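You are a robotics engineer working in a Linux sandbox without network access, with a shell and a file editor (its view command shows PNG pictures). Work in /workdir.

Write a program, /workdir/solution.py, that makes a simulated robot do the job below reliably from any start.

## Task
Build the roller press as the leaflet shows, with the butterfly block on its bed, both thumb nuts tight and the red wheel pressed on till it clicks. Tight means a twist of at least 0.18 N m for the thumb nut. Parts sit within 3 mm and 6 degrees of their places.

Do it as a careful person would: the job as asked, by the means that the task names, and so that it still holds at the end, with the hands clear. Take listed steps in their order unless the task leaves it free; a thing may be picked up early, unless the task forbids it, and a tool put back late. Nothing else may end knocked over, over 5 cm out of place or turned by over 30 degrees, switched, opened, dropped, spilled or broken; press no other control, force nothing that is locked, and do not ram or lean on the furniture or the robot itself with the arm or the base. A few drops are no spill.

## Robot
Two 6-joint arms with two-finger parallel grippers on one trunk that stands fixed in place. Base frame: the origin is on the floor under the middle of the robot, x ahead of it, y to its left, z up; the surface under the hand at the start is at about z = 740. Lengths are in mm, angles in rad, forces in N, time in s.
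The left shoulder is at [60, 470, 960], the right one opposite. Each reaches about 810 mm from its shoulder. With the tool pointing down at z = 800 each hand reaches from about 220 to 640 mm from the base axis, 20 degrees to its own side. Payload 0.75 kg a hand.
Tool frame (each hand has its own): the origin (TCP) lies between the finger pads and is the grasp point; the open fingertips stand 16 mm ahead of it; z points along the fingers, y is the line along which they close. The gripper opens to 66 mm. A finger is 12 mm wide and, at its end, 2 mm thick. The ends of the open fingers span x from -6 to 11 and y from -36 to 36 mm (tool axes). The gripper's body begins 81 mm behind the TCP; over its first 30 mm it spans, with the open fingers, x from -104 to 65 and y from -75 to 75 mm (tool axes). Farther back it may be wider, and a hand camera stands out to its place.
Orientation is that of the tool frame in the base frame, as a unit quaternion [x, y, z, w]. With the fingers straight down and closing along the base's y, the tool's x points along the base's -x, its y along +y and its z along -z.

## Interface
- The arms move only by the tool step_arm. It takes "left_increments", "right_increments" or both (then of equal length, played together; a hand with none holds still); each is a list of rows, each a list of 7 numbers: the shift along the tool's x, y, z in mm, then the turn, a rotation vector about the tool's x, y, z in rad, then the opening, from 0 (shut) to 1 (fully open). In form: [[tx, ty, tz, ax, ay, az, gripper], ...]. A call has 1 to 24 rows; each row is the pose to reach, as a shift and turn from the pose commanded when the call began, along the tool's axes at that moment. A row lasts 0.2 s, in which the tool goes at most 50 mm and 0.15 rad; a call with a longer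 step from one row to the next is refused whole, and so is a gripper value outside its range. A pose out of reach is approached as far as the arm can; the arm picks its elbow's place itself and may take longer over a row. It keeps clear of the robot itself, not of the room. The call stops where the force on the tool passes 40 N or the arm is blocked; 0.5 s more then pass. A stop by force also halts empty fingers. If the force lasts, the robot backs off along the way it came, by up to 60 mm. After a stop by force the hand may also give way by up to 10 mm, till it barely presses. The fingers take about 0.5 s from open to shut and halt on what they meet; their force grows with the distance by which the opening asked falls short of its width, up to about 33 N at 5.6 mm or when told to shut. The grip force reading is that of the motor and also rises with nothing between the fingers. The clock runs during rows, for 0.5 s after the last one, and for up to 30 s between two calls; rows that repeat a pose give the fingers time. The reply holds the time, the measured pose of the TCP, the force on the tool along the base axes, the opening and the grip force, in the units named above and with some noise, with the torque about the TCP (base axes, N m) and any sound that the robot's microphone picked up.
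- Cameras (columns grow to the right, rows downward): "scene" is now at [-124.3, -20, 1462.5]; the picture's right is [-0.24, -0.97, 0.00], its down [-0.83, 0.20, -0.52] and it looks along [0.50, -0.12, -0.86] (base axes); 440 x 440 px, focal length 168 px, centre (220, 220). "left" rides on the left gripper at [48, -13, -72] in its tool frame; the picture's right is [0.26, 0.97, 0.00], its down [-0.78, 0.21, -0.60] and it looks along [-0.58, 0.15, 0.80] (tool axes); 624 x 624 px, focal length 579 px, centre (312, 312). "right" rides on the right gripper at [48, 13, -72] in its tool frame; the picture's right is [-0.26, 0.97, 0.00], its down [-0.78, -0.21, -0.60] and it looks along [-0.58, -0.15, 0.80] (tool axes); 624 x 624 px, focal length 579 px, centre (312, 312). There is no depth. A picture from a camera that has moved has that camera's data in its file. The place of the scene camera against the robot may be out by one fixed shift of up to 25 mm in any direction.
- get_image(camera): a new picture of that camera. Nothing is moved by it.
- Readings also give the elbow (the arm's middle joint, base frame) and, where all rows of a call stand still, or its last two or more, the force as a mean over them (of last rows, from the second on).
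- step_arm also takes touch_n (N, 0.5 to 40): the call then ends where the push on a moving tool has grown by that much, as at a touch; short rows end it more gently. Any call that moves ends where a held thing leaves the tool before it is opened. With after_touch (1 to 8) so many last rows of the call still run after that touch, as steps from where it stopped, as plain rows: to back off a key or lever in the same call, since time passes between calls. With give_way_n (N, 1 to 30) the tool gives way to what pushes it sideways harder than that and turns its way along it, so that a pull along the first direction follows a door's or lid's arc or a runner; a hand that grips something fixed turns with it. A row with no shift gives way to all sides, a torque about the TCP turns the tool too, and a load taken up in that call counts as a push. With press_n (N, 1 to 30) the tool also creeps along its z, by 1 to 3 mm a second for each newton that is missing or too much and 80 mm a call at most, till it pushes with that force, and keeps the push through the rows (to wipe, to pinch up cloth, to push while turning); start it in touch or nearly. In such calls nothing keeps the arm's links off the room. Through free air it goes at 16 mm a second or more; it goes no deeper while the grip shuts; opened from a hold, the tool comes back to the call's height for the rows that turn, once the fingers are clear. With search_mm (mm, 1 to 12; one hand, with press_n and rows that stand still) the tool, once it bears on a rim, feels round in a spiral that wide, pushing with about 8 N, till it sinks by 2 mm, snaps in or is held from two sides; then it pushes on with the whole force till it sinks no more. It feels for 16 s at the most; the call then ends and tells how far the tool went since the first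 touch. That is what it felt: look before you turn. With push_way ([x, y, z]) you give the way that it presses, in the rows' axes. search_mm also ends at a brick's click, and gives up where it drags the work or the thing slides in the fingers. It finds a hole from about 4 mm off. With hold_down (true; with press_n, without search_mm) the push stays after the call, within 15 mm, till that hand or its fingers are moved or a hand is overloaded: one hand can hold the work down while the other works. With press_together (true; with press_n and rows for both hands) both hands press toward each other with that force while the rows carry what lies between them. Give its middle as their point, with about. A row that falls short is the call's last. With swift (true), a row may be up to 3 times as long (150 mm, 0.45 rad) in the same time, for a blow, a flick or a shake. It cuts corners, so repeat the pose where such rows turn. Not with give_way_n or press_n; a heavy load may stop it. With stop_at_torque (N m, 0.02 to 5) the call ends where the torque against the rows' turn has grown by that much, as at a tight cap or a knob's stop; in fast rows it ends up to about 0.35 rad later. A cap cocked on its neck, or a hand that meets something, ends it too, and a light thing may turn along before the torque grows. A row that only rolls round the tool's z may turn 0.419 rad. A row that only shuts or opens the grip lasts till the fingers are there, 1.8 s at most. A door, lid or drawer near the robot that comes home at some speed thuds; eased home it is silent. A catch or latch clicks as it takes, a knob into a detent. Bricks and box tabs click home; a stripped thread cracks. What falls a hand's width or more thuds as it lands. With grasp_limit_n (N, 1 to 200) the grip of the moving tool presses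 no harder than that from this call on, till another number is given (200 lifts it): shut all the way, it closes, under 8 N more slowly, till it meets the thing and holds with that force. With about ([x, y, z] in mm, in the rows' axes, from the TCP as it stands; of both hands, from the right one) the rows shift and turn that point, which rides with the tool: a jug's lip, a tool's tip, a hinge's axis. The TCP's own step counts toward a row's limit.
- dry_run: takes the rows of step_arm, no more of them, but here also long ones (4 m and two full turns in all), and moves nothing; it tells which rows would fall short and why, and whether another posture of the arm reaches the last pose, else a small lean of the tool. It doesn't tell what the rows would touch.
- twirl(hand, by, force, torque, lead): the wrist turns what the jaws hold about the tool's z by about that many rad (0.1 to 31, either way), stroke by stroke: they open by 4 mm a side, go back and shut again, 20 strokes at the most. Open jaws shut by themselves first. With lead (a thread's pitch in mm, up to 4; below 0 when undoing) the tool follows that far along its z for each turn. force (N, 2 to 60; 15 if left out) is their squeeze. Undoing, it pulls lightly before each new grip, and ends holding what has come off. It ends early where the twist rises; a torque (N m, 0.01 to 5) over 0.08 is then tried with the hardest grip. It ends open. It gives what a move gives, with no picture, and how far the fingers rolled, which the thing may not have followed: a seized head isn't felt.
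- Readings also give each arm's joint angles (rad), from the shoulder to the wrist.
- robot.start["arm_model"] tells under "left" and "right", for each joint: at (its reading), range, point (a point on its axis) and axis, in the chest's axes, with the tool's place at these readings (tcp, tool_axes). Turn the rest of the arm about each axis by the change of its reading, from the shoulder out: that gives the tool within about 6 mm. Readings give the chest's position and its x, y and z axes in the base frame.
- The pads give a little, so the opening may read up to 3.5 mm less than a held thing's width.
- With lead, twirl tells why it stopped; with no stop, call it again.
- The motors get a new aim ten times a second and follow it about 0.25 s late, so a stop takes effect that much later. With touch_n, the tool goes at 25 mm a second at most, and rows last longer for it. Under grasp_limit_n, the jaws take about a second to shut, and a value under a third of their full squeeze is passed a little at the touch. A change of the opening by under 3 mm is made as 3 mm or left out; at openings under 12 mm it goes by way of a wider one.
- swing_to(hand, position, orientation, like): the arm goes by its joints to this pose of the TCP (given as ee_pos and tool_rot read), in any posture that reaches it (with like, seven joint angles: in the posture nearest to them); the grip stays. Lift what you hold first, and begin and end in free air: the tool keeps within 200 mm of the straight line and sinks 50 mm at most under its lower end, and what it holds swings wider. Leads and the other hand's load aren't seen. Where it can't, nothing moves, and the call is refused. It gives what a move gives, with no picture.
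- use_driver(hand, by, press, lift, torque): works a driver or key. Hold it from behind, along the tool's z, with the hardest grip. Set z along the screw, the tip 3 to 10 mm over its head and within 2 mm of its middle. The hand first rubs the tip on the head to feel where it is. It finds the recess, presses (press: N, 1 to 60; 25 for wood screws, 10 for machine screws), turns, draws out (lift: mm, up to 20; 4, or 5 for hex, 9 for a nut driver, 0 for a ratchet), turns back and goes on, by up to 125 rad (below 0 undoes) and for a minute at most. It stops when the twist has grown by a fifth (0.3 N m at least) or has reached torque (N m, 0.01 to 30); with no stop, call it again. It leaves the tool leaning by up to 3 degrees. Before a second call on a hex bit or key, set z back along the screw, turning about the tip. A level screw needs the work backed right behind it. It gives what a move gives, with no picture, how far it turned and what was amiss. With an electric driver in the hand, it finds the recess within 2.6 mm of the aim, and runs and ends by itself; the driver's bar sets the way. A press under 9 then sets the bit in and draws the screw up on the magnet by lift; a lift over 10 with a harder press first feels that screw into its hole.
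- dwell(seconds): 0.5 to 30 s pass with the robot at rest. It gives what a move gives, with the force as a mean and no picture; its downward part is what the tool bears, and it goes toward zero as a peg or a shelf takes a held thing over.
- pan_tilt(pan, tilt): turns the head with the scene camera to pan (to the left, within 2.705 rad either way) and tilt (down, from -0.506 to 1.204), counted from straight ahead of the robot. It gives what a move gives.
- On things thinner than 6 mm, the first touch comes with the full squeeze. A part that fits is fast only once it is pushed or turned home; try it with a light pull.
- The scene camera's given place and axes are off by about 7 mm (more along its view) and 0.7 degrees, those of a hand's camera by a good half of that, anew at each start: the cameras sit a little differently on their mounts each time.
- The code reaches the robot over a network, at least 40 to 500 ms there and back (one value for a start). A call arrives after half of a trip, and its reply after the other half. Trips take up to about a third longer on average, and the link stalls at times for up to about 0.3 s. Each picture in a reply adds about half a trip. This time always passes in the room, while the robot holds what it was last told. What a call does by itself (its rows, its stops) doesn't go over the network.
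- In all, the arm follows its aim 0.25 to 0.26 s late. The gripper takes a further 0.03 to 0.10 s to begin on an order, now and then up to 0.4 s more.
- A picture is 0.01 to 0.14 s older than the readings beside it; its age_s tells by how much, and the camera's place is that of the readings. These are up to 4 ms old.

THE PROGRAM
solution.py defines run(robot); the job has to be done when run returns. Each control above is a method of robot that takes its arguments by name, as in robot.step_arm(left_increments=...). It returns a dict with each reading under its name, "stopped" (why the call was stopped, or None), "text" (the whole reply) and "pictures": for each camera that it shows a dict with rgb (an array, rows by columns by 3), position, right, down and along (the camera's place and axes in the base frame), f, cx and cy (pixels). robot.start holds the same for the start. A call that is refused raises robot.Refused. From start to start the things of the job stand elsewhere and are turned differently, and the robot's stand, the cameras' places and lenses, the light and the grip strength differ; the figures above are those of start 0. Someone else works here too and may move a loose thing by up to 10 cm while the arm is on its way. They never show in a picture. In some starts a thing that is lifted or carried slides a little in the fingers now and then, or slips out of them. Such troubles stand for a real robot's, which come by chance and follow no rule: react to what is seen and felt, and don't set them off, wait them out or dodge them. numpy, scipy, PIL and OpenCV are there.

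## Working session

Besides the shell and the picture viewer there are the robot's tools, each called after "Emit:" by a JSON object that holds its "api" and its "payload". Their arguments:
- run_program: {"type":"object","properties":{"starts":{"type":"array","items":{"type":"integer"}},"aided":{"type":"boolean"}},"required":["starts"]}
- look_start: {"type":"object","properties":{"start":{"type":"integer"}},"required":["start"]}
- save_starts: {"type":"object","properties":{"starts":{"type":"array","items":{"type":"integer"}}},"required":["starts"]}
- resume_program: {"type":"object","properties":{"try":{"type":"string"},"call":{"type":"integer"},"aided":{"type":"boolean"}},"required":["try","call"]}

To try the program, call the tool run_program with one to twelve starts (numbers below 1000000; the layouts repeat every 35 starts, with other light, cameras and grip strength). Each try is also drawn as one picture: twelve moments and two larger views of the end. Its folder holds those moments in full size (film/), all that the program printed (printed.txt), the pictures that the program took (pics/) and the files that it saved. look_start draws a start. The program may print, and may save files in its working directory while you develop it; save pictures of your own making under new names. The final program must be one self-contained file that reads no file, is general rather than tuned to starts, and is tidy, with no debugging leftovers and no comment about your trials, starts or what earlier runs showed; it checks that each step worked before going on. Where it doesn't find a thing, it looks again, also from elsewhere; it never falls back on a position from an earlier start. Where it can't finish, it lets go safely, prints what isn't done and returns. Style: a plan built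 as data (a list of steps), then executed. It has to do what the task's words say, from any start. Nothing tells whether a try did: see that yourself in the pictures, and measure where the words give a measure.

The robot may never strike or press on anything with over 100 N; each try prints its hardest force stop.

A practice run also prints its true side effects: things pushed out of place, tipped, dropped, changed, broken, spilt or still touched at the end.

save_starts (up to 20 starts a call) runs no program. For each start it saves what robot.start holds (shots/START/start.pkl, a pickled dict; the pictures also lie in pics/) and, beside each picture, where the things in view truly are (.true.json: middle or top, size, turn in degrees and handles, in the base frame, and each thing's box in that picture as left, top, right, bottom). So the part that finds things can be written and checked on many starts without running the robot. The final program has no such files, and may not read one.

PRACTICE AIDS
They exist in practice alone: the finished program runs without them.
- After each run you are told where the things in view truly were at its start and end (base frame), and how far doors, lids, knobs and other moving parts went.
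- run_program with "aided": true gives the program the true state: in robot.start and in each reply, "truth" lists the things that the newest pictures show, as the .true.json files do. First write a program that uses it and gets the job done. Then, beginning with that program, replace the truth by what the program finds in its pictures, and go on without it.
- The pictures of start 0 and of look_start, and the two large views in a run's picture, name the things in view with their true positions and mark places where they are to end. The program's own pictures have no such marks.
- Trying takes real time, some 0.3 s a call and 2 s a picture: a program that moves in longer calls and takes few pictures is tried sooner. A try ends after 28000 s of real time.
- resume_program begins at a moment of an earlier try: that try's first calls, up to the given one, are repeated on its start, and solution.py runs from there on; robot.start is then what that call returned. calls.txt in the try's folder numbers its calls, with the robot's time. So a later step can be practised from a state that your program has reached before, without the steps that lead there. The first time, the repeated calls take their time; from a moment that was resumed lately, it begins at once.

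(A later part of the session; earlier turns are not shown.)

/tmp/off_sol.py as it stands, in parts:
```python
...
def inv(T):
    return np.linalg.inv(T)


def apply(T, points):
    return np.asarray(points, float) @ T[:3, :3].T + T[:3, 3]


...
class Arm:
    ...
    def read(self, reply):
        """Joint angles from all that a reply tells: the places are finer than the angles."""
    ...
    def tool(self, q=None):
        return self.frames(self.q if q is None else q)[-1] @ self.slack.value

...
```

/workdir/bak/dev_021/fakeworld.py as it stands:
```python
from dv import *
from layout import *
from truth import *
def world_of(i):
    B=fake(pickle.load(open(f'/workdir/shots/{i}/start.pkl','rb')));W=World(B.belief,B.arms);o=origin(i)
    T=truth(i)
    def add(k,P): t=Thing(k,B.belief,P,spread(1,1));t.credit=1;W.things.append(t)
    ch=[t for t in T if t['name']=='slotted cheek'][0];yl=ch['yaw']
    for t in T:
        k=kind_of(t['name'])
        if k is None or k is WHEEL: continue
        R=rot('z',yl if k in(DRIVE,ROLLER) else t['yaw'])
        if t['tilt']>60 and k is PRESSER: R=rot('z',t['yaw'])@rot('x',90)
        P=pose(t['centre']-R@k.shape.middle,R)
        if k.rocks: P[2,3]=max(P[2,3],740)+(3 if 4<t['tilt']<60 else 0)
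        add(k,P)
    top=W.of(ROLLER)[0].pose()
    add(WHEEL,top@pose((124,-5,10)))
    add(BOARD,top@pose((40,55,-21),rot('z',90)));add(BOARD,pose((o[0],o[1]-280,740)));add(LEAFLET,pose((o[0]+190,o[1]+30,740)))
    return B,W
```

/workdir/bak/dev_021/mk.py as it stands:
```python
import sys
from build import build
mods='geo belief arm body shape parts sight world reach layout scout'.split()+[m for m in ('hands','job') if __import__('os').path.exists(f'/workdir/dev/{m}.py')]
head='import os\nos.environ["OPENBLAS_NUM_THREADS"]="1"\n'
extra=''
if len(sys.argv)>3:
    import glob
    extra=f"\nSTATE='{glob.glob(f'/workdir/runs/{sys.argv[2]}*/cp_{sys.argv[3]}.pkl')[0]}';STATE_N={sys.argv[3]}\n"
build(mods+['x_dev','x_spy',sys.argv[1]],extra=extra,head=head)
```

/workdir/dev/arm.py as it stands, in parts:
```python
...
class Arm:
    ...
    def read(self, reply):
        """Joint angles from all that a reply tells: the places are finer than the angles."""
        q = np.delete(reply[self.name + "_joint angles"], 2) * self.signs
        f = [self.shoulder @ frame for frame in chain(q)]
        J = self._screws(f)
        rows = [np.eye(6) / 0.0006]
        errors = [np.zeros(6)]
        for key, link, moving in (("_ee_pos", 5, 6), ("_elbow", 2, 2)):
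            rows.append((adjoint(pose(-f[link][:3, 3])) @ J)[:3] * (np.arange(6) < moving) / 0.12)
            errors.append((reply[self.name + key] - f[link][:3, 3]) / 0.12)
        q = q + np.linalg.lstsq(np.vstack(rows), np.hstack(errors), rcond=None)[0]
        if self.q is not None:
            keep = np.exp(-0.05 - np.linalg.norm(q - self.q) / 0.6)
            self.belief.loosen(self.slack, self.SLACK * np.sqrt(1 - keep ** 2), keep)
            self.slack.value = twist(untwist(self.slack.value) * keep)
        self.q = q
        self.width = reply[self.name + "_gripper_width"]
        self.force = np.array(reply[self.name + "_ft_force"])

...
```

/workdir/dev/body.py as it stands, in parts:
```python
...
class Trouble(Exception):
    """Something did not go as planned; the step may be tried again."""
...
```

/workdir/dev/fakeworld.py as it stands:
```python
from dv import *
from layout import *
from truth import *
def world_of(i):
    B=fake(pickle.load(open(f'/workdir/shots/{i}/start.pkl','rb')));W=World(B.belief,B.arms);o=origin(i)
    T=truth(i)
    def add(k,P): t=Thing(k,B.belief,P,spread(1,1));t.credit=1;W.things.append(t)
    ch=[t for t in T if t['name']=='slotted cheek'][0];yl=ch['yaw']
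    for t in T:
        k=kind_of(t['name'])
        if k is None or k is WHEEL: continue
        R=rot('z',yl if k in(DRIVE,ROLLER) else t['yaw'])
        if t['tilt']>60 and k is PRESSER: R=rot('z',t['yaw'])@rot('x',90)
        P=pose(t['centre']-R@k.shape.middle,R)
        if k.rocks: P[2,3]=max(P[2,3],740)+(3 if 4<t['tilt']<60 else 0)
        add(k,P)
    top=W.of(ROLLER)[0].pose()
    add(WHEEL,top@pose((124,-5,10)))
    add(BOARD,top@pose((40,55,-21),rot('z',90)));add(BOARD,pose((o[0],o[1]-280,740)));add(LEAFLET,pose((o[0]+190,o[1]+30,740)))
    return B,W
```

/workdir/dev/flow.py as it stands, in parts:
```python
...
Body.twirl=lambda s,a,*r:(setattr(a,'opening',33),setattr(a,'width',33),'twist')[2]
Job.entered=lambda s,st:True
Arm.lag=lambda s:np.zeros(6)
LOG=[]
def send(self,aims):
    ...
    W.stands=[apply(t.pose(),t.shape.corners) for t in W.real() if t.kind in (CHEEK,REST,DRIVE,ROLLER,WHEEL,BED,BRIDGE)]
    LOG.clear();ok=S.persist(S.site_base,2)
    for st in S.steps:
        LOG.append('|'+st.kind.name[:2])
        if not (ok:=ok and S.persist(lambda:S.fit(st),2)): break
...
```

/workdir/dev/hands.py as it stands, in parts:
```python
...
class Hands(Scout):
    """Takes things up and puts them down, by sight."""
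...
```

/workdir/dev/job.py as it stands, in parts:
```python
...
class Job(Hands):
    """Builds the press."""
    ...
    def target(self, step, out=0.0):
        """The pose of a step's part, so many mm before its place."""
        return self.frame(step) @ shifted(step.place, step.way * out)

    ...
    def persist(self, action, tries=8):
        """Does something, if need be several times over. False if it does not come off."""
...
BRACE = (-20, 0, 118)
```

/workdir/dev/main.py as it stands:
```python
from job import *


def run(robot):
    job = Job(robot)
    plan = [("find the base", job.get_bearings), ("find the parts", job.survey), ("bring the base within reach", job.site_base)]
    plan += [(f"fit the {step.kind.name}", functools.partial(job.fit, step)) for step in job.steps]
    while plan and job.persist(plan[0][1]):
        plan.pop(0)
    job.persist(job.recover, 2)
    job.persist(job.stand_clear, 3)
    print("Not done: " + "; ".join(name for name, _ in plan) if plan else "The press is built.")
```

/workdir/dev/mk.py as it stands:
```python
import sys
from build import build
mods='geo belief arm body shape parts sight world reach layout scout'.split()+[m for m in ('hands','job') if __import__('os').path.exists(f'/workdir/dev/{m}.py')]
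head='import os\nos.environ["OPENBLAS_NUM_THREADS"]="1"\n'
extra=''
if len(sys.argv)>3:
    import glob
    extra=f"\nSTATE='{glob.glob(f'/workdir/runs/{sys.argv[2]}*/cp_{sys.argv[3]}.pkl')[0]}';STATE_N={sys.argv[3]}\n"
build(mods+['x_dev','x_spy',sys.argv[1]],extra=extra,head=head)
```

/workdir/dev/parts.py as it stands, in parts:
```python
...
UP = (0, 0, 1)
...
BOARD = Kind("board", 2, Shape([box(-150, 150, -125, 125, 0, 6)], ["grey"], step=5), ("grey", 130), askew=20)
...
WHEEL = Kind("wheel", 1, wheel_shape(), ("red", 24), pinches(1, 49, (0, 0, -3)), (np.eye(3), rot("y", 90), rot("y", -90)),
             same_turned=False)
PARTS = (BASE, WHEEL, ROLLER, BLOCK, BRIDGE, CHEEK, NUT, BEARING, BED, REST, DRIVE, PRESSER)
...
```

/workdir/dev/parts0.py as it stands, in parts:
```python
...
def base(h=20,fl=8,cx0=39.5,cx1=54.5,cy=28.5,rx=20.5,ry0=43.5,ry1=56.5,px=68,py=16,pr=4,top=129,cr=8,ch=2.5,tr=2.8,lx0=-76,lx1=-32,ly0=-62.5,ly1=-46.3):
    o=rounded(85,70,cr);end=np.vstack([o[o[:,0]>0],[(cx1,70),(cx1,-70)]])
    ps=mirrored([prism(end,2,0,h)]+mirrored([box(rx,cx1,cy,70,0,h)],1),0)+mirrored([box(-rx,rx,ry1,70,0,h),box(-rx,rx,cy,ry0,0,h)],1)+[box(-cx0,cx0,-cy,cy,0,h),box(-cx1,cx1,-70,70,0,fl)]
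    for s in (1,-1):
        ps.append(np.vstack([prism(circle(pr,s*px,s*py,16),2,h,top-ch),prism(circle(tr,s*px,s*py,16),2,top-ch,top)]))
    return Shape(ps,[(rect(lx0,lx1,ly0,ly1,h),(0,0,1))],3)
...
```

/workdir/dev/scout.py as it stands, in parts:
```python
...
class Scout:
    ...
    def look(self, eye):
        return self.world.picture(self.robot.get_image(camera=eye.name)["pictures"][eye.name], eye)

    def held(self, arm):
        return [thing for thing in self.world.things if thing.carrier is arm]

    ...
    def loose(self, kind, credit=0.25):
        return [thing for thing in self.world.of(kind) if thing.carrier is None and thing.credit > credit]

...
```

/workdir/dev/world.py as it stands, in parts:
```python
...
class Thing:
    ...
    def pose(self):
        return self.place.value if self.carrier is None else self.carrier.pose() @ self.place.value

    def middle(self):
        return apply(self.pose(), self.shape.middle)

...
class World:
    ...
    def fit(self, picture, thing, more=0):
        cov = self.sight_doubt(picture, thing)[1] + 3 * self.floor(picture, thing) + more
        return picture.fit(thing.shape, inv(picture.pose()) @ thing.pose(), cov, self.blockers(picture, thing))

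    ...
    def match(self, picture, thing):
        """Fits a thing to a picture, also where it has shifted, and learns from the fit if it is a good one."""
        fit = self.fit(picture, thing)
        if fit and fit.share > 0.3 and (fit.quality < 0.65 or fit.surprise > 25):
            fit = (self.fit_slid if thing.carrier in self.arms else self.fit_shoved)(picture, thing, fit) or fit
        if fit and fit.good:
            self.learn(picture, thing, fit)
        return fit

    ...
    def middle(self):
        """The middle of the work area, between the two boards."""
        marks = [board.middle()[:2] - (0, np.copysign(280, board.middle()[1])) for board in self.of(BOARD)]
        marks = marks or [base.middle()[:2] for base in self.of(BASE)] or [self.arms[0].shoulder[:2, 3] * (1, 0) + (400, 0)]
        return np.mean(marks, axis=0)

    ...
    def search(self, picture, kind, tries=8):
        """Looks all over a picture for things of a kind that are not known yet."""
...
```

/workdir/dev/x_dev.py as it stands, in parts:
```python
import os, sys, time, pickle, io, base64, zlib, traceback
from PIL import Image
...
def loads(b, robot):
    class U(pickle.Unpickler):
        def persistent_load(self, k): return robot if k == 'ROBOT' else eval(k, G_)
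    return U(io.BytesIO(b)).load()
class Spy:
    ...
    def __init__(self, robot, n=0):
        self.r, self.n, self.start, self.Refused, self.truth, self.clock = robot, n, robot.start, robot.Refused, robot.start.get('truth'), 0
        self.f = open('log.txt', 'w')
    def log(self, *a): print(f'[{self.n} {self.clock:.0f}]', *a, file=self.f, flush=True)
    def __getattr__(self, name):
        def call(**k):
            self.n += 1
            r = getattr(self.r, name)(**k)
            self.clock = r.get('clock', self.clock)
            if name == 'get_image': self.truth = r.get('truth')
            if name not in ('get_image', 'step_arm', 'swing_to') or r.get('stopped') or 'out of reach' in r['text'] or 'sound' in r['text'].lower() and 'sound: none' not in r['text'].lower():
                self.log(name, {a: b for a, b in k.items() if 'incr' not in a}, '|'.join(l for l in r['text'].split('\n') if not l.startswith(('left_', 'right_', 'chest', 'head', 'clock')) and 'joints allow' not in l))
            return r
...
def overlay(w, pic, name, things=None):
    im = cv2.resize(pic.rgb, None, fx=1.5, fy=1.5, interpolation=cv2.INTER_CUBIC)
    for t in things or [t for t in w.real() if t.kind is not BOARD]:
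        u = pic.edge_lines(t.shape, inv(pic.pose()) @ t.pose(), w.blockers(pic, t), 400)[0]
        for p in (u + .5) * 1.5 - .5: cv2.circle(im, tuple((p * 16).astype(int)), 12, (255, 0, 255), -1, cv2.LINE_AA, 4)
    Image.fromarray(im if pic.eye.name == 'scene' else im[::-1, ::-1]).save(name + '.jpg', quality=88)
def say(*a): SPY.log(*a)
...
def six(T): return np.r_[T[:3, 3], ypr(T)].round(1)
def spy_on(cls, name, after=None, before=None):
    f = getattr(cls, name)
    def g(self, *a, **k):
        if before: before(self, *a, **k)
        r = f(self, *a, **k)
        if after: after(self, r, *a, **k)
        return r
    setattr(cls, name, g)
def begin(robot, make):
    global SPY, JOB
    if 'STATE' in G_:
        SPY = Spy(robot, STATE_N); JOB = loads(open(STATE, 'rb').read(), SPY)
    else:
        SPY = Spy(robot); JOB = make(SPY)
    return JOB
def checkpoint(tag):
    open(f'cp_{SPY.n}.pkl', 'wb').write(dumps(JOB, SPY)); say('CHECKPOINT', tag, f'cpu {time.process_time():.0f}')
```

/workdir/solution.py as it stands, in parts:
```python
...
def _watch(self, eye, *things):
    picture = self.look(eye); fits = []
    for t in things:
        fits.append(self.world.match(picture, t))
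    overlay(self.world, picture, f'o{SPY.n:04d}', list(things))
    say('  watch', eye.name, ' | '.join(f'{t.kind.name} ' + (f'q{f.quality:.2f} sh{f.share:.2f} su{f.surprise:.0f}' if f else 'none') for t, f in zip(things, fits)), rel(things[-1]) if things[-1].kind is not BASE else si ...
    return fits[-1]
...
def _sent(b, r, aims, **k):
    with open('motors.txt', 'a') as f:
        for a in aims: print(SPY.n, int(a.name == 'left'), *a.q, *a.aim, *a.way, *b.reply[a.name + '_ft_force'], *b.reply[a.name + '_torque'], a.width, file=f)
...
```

```bash
cd /workdir/dev; python3 - <<'E'
t=open('flow.py').read()
t=t.replace("Job.entered=lambda s,st:True","Job.entered=lambda s,st:True\nck=Job.check\nJob.check=lambda s,st:st.kind is WHEEL or ck(s,st)")
open('flow.py','w').write(t)
t=open('x_dev.py').read()
a=t.index("            if name not in ('get_image'"); b=t.index("            return r\n        return call")
t=t[:a]+'''            odd = [l for l in r['text'].split('\\n') if l.strip() and not l.startswith(('left_', 'right_', 'chest', 'head', 'clock')) and 'joints allow' not in l]
            if name != 'get_image' and (r.get('stopped') or [l for l in odd if re.sub(r'[-\\d.]+', '', l) not in self.seen or re.search('click|thud|crack|reach|left the', l)] or name == 'twirl'):
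                self.log(name, {a: b for a, b in k.items() if name == 'twirl'}, 'STOP:' + str(r['stopped']) if r.get('stopped') else '', '|'.join(odd))
                self.seen |= {re.sub(r'[-\\d.]+', '', l) for l in odd}
'''+t[b:]
t=t.replace("self.f = open('log.txt', 'w')","self.f, self.seen = open('log.txt', 'w'), set()").replace("import os, sys, time,","import os, re, sys, time,")
open('x_dev.py','w').write(t)
E
cat > x_spy.py <<'E'
def f1(v): return ' '.join(f'{x:.1f}' for x in np.ravel(v))
def cur():
    return getattr(JOB, 'step', None)
def rel(t):
    st = cur()
    if st is not None and st.thing is t and np.linalg.norm((JOB.target(st) - t.pose())[:3, 3]) < 110: return 'off ' + f1(six(inv(JOB.target(st)) @ t.pose()))
    return f1(six(t.pose()))
def _watch(self, eye, *things):
    picture = self.look(eye); fits = []
    for t in things:
        fits.append(self.world.match(picture, t))
    overlay(self.world, picture, f'o{SPY.n:04d}', list(things))
    say('  see', eye.name[0], ' | '.join(f'{t.kind.name[:5]} ' + (f'e{f.edges*100:.0f} p{f.paint*100:.0f} s{f.share*100:.0f} u{f.surprise:.0f}' if f else 'none') for t, f in zip(things, fits)), rel(things[-1]))
    if SPY.truth:
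        with open('truth.txt', 'a') as f: print(SPY.n, [(t['name'], t['centre'], t.get('yaw'), t.get('tilt')) for t in SPY.truth], file=f)
    return fits[-1]
Hands.watch = _watch
spy_on(World, 'review', after=lambda w, r, p: overlay(w, p, f'o{SPY.n:04d}'))
def _exam(w, f, p, t):
    if sys._getframe(2).f_code.co_name != 'review':
        overlay(w, p, f'o{SPY.n:04d}', [t]); say('  exam', t.kind.name, f'e{f.edges*100:.0f} p{f.paint*100:.0f} s{f.share*100:.0f} u{f.surprise:.0f}' if f else 'none', rel(t))
spy_on(World, 'examine', after=_exam)
spy_on(World, 'forget', before=lambda w, t: say('FORGET', t.kind.name, f1(t.middle())))
spy_on(World, 'fit_slid', after=lambda w, r, p, t, f: r and say('  SLID', f'{f.quality:.2f}->{r.quality:.2f}'))
spy_on(World, 'fit_shoved', after=lambda w, r, p, t, f: r and t.credit > 1 and say('  SHOVED', t.kind.name, f'{f.quality:.2f}->{r.quality:.2f}'))
spy_on(Hands, 'take', before=lambda s, a, t, b, k: say('take', a.name, t.kind.name, 'lean', b.options[k][0].lean, 'w', b.options[k][0].width, f1(six(t.pose()))), after=lambda s, r, a, t, b, k: say('  took', a.width, f1(six(t.place.value @ b.options[k][0].T))))
def state(a): return f'{[rel(t) for t in JOB.held(a)]} F {f1(a.force)} w {a.width}'
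spy_on(Hands, 'release', before=lambda s, a, *r: say('release', state(a)))
spy_on(Body, 'advance', after=lambda b, r, a, p, t, *x, **k: say('   adv', state(a) if JOB.held(a) else f1(t - apply(a.tool(), p))))
spy_on(Body, 'jiggle', after=lambda b, r, a, *x, **k: say('   jig', state(a)))
spy_on(Body, 'press', after=lambda b, r, a, p, f: np.any(f) and say('   press', a.name, f1(f), state(a), f1(six(a.tool()))))
spy_on(Body, 'twirl', before=lambda b, a, *x: say('   pre-twirl', f1(six(inv(JOB.target(cur())) @ a.tool())), f1(a.q)), after=lambda b, r, a, *x: say('   twirled', f1(six(inv(JOB.target(cur())) @ a.tool())), f1(a.q), a.width))
spy_on(Job, 'bring', after=lambda s, r, st, out, **k: say(f'   bring {out}', state(st.thing.carrier)))
spy_on(Job, 'attend', after=lambda s, r, st: say('  attend eyes', len(s.eyes), 'q', f1(st.thing.carrier.q)))
spy_on(Job, 'entered', after=lambda s, r, st: say('  ENTERED' if r else '  not in', st.kind.name))
def _fit(s, st): s.step = st; say('STEP', s.steps.index(st), st.kind.name)
spy_on(Job, 'fit', before=_fit, after=lambda s, r, st: (say('DONE', st.kind.name, rel(st.thing)), checkpoint(st.kind.name)))
spy_on(Job, 'site_base', after=lambda s, r: (say('SITED', f1(six(s.base.pose())), 'for', f1(six(s.site))), checkpoint('sited')))
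spy_on(Scout, 'survey', after=lambda s, r: say('SURVEY', [(k.name, len(s.loose(k, .4))) for k in (*PARTS, BOARD) if len(s.loose(k, .4)) != k.count]))
def _sent(b, r, aims, **k):
    with open('motors.txt', 'a') as f:
        for a in aims: print(SPY.n, int(a.name == 'left'), *a.q, *a.aim, *a.way, *b.reply[a.name + '_ft_force'], *b.reply[a.name + '_torque'], a.width, file=f)
spy_on(Body, 'send', after=_sent)
def _trouble(self, *a): say('TROUBLE', *a); Exception.__init__(self, *a)
Trouble.__init__ = _trouble
START = int((re.findall(r'start(\d+)', os.getcwd()) or [0])[-1])
E
cat > x_try.py <<'E'
GROUPS = [[5, 6, 7, 8, 9], [0, 1, 12, 13, 14], [0, 1, 2, 3, 4, 15], [5, 6, 7, 0, 1, 9, 10, 11]]
def run(robot):
    global BRACE
    S = begin(robot, Job)
    group = GROUPS[START % 4]
    if 15 in group and 12 not in group: BRACE = (-47, 19, 108)
    done = []
    try:
        if S.persist(S.get_bearings, 2) and S.persist(S.survey, 2) and S.persist(S.site_base, 3):
            for k in group:
                st = S.steps[k]
                if st.host is not None and st.host not in done: continue
                if S.persist(lambda: S.fit(st), 2): done.append(st)
                else: say('GIVE UP'); S.persist(S.recover, 1); S.persist(S.stand_clear, 2)
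                if SPY.clock > 1000: break
        S.persist(S.recover, 1); S.persist(S.stand_clear, 2)
    except Exception: say(traceback.format_exc()); print(traceback.format_exc()[-300:])
    print('done', [S.steps.index(st) for st in done], 'of', group)
E
python3 mk.py x_try; (timeout 500 python3 flow.py 2 3 4 5 6 7 > /tmp/f1.txt 2>&1 &  timeout 500 python3 flow.py 8 9 10 11 12 13 > /tmp/f2.txt 2>&1; wait); cat /tmp/f1.txt /tmp/f2.txt; head -3 ../runs/021_start1/printed.txt
```

```text
2 True r0 |ch l0 q1.26 |ch l10 q0.88 |be l20 q0.92 |be l-30 q0.88 |dr l0 q0.96 |be l0 q1.17 |be l20 q1.14 |be r20 q1.55 |bu r40 r0 q1.04 |to l0 q0.95 |pr r0 q0.88 |pr r10 q1.57 |br r0 q1.18 |th r0 q0.75 |th r0 q1.49 |wh l-20 q1.90 q2.11 917s cpu27
3 True r0 |ch l0 q1.27 |ch l10 q0.89 |be l-30 q0.81 |be l0 l20 q0.77 |dr l0 q0.98 |be l0 q1.17 |be l-10 q1.02 |be r20 q1.57 |bu r0 q1.12 |to l0 q0.96 |pr r0 q0.93 |pr r10 q1.59 |br r0 q1.21 |th r0 q0.80 |th r0 q1.51 |wh l-20 q1.91 q2.11 920s cpu28
Traceback (most recent call last):
  File "/workdir/dev/flow.py", line 57, in <module>
    if not (ok:=ok and S.persist(lambda:S.fit(st),2)): break
                       ~~~~~~~~~^^^^^^^^^^^^^^^^^^^^
  File "/workdir/dev/job.py", line 261, in persist
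    action()
    ~~~~~~^^
  File "/workdir/dev/flow.py", line 57, in <lambda>
    if not (ok:=ok and S.persist(lambda:S.fit(st),2)): break
                                        ~~~~~^^^^
  File "/workdir/dev/job.py", line 101, in fit
    self.fetch(step)
    ~~~~~~~~~~^^^^^^
  File "/workdir/dev/job.py", line 111, in fetch
    self.find(step.kind)
    ~~~~~~~~~^^^^^^^^^^^
  File "/workdir/dev/scout.py", line 135, in find
    if not self.sweep([kind], lambda: self.loose(kind)):
           ~~~~~~~~~~^^^^^^^^^^^^^^^^^^^^^^^^^^^^^^^^^^
  File "/workdir/dev/scout.py", line 120, in sweep
    self.study(arm, kinds)
    ~~~~~~~~~~^^^^^^^^^^^^
  File "/workdir/dev/scout.py", line 74, in study
    self.world.review(picture)
    ~~~~~~~~~~~~~~~~~^^^^^^^^^
  File "/workdir/dev/world.py", line 209, in review
    thing.credit = min(thing.credit + fit.share * fit.verdict, 1)
                                                  ^^^^^^^^^^^
AttributeError: type object 'F' has no attribute 'verdict'
Traceback (most recent call last):
  File "/workdir/dev/flow.py", line 57, in <module>
    if not (ok:=ok and S.persist(lambda:S.fit(st),2)): break
                       ~~~~~~~~~^^^^^^^^^^^^^^^^^^^^
  File "/workdir/dev/job.py", line 261, in persist
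    action()
    ~~~~~~^^
  File "/workdir/dev/flow.py", line 57, in <lambda>
    if not (ok:=ok and S.persist(lambda:S.fit(st),2)): break
                                        ~~~~~^^^^
  File "/workdir/dev/job.py", line 101, in fit
    self.fetch(step)
    ~~~~~~~~~~^^^^^^
  File "/workdir/dev/job.py", line 111, in fetch
    self.find(step.kind)
    ~~~~~~~~~^^^^^^^^^^^
  File "/workdir/dev/scout.py", line 135, in find
    if not self.sweep([kind], lambda: self.loose(kind)):
           ~~~~~~~~~~^^^^^^^^^^^^^^^^^^^^^^^^^^^^^^^^^^
  File "/workdir/dev/scout.py", line 120, in sweep
    self.study(arm, kinds)
    ~~~~~~~~~~^^^^^^^^^^^^
  File "/workdir/dev/scout.py", line 74, in study
    self.world.review(picture)
    ~~~~~~~~~~~~~~~~~^^^^^^^^^
  File "/workdir/dev/world.py", line 209, in review
    thing.credit = min(thing.credit + fit.share * fit.verdict, 1)
                                                  ^^^^^^^^^^^
AttributeError: type object 'F' has no attribute 'verdict'
Traceback (most recent call last):
  File "solution.py", line 1909, in run
    S.insert(st); checkpoint('inserted')
```

```bash
cd /workdir/dev; sed -i "s/        LOG.append('|'+st.kind.name\[:2\])/        LOG.append('|'+st.kind.name[:2])\n        if not S.loose(st.kind):\n            t=Thing(st.kind,S.belief,st.place,spread(1,1));t.carrier=S.base;t.credit=2;W.things.append(t);st.thing=t;LOG.append('?');continue/" flow.py; (nohup nice -n 19 python3 flow.py $(seq 4 34) > /tmp/f1.txt 2>&1 &)
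```

```text
(no output)
```

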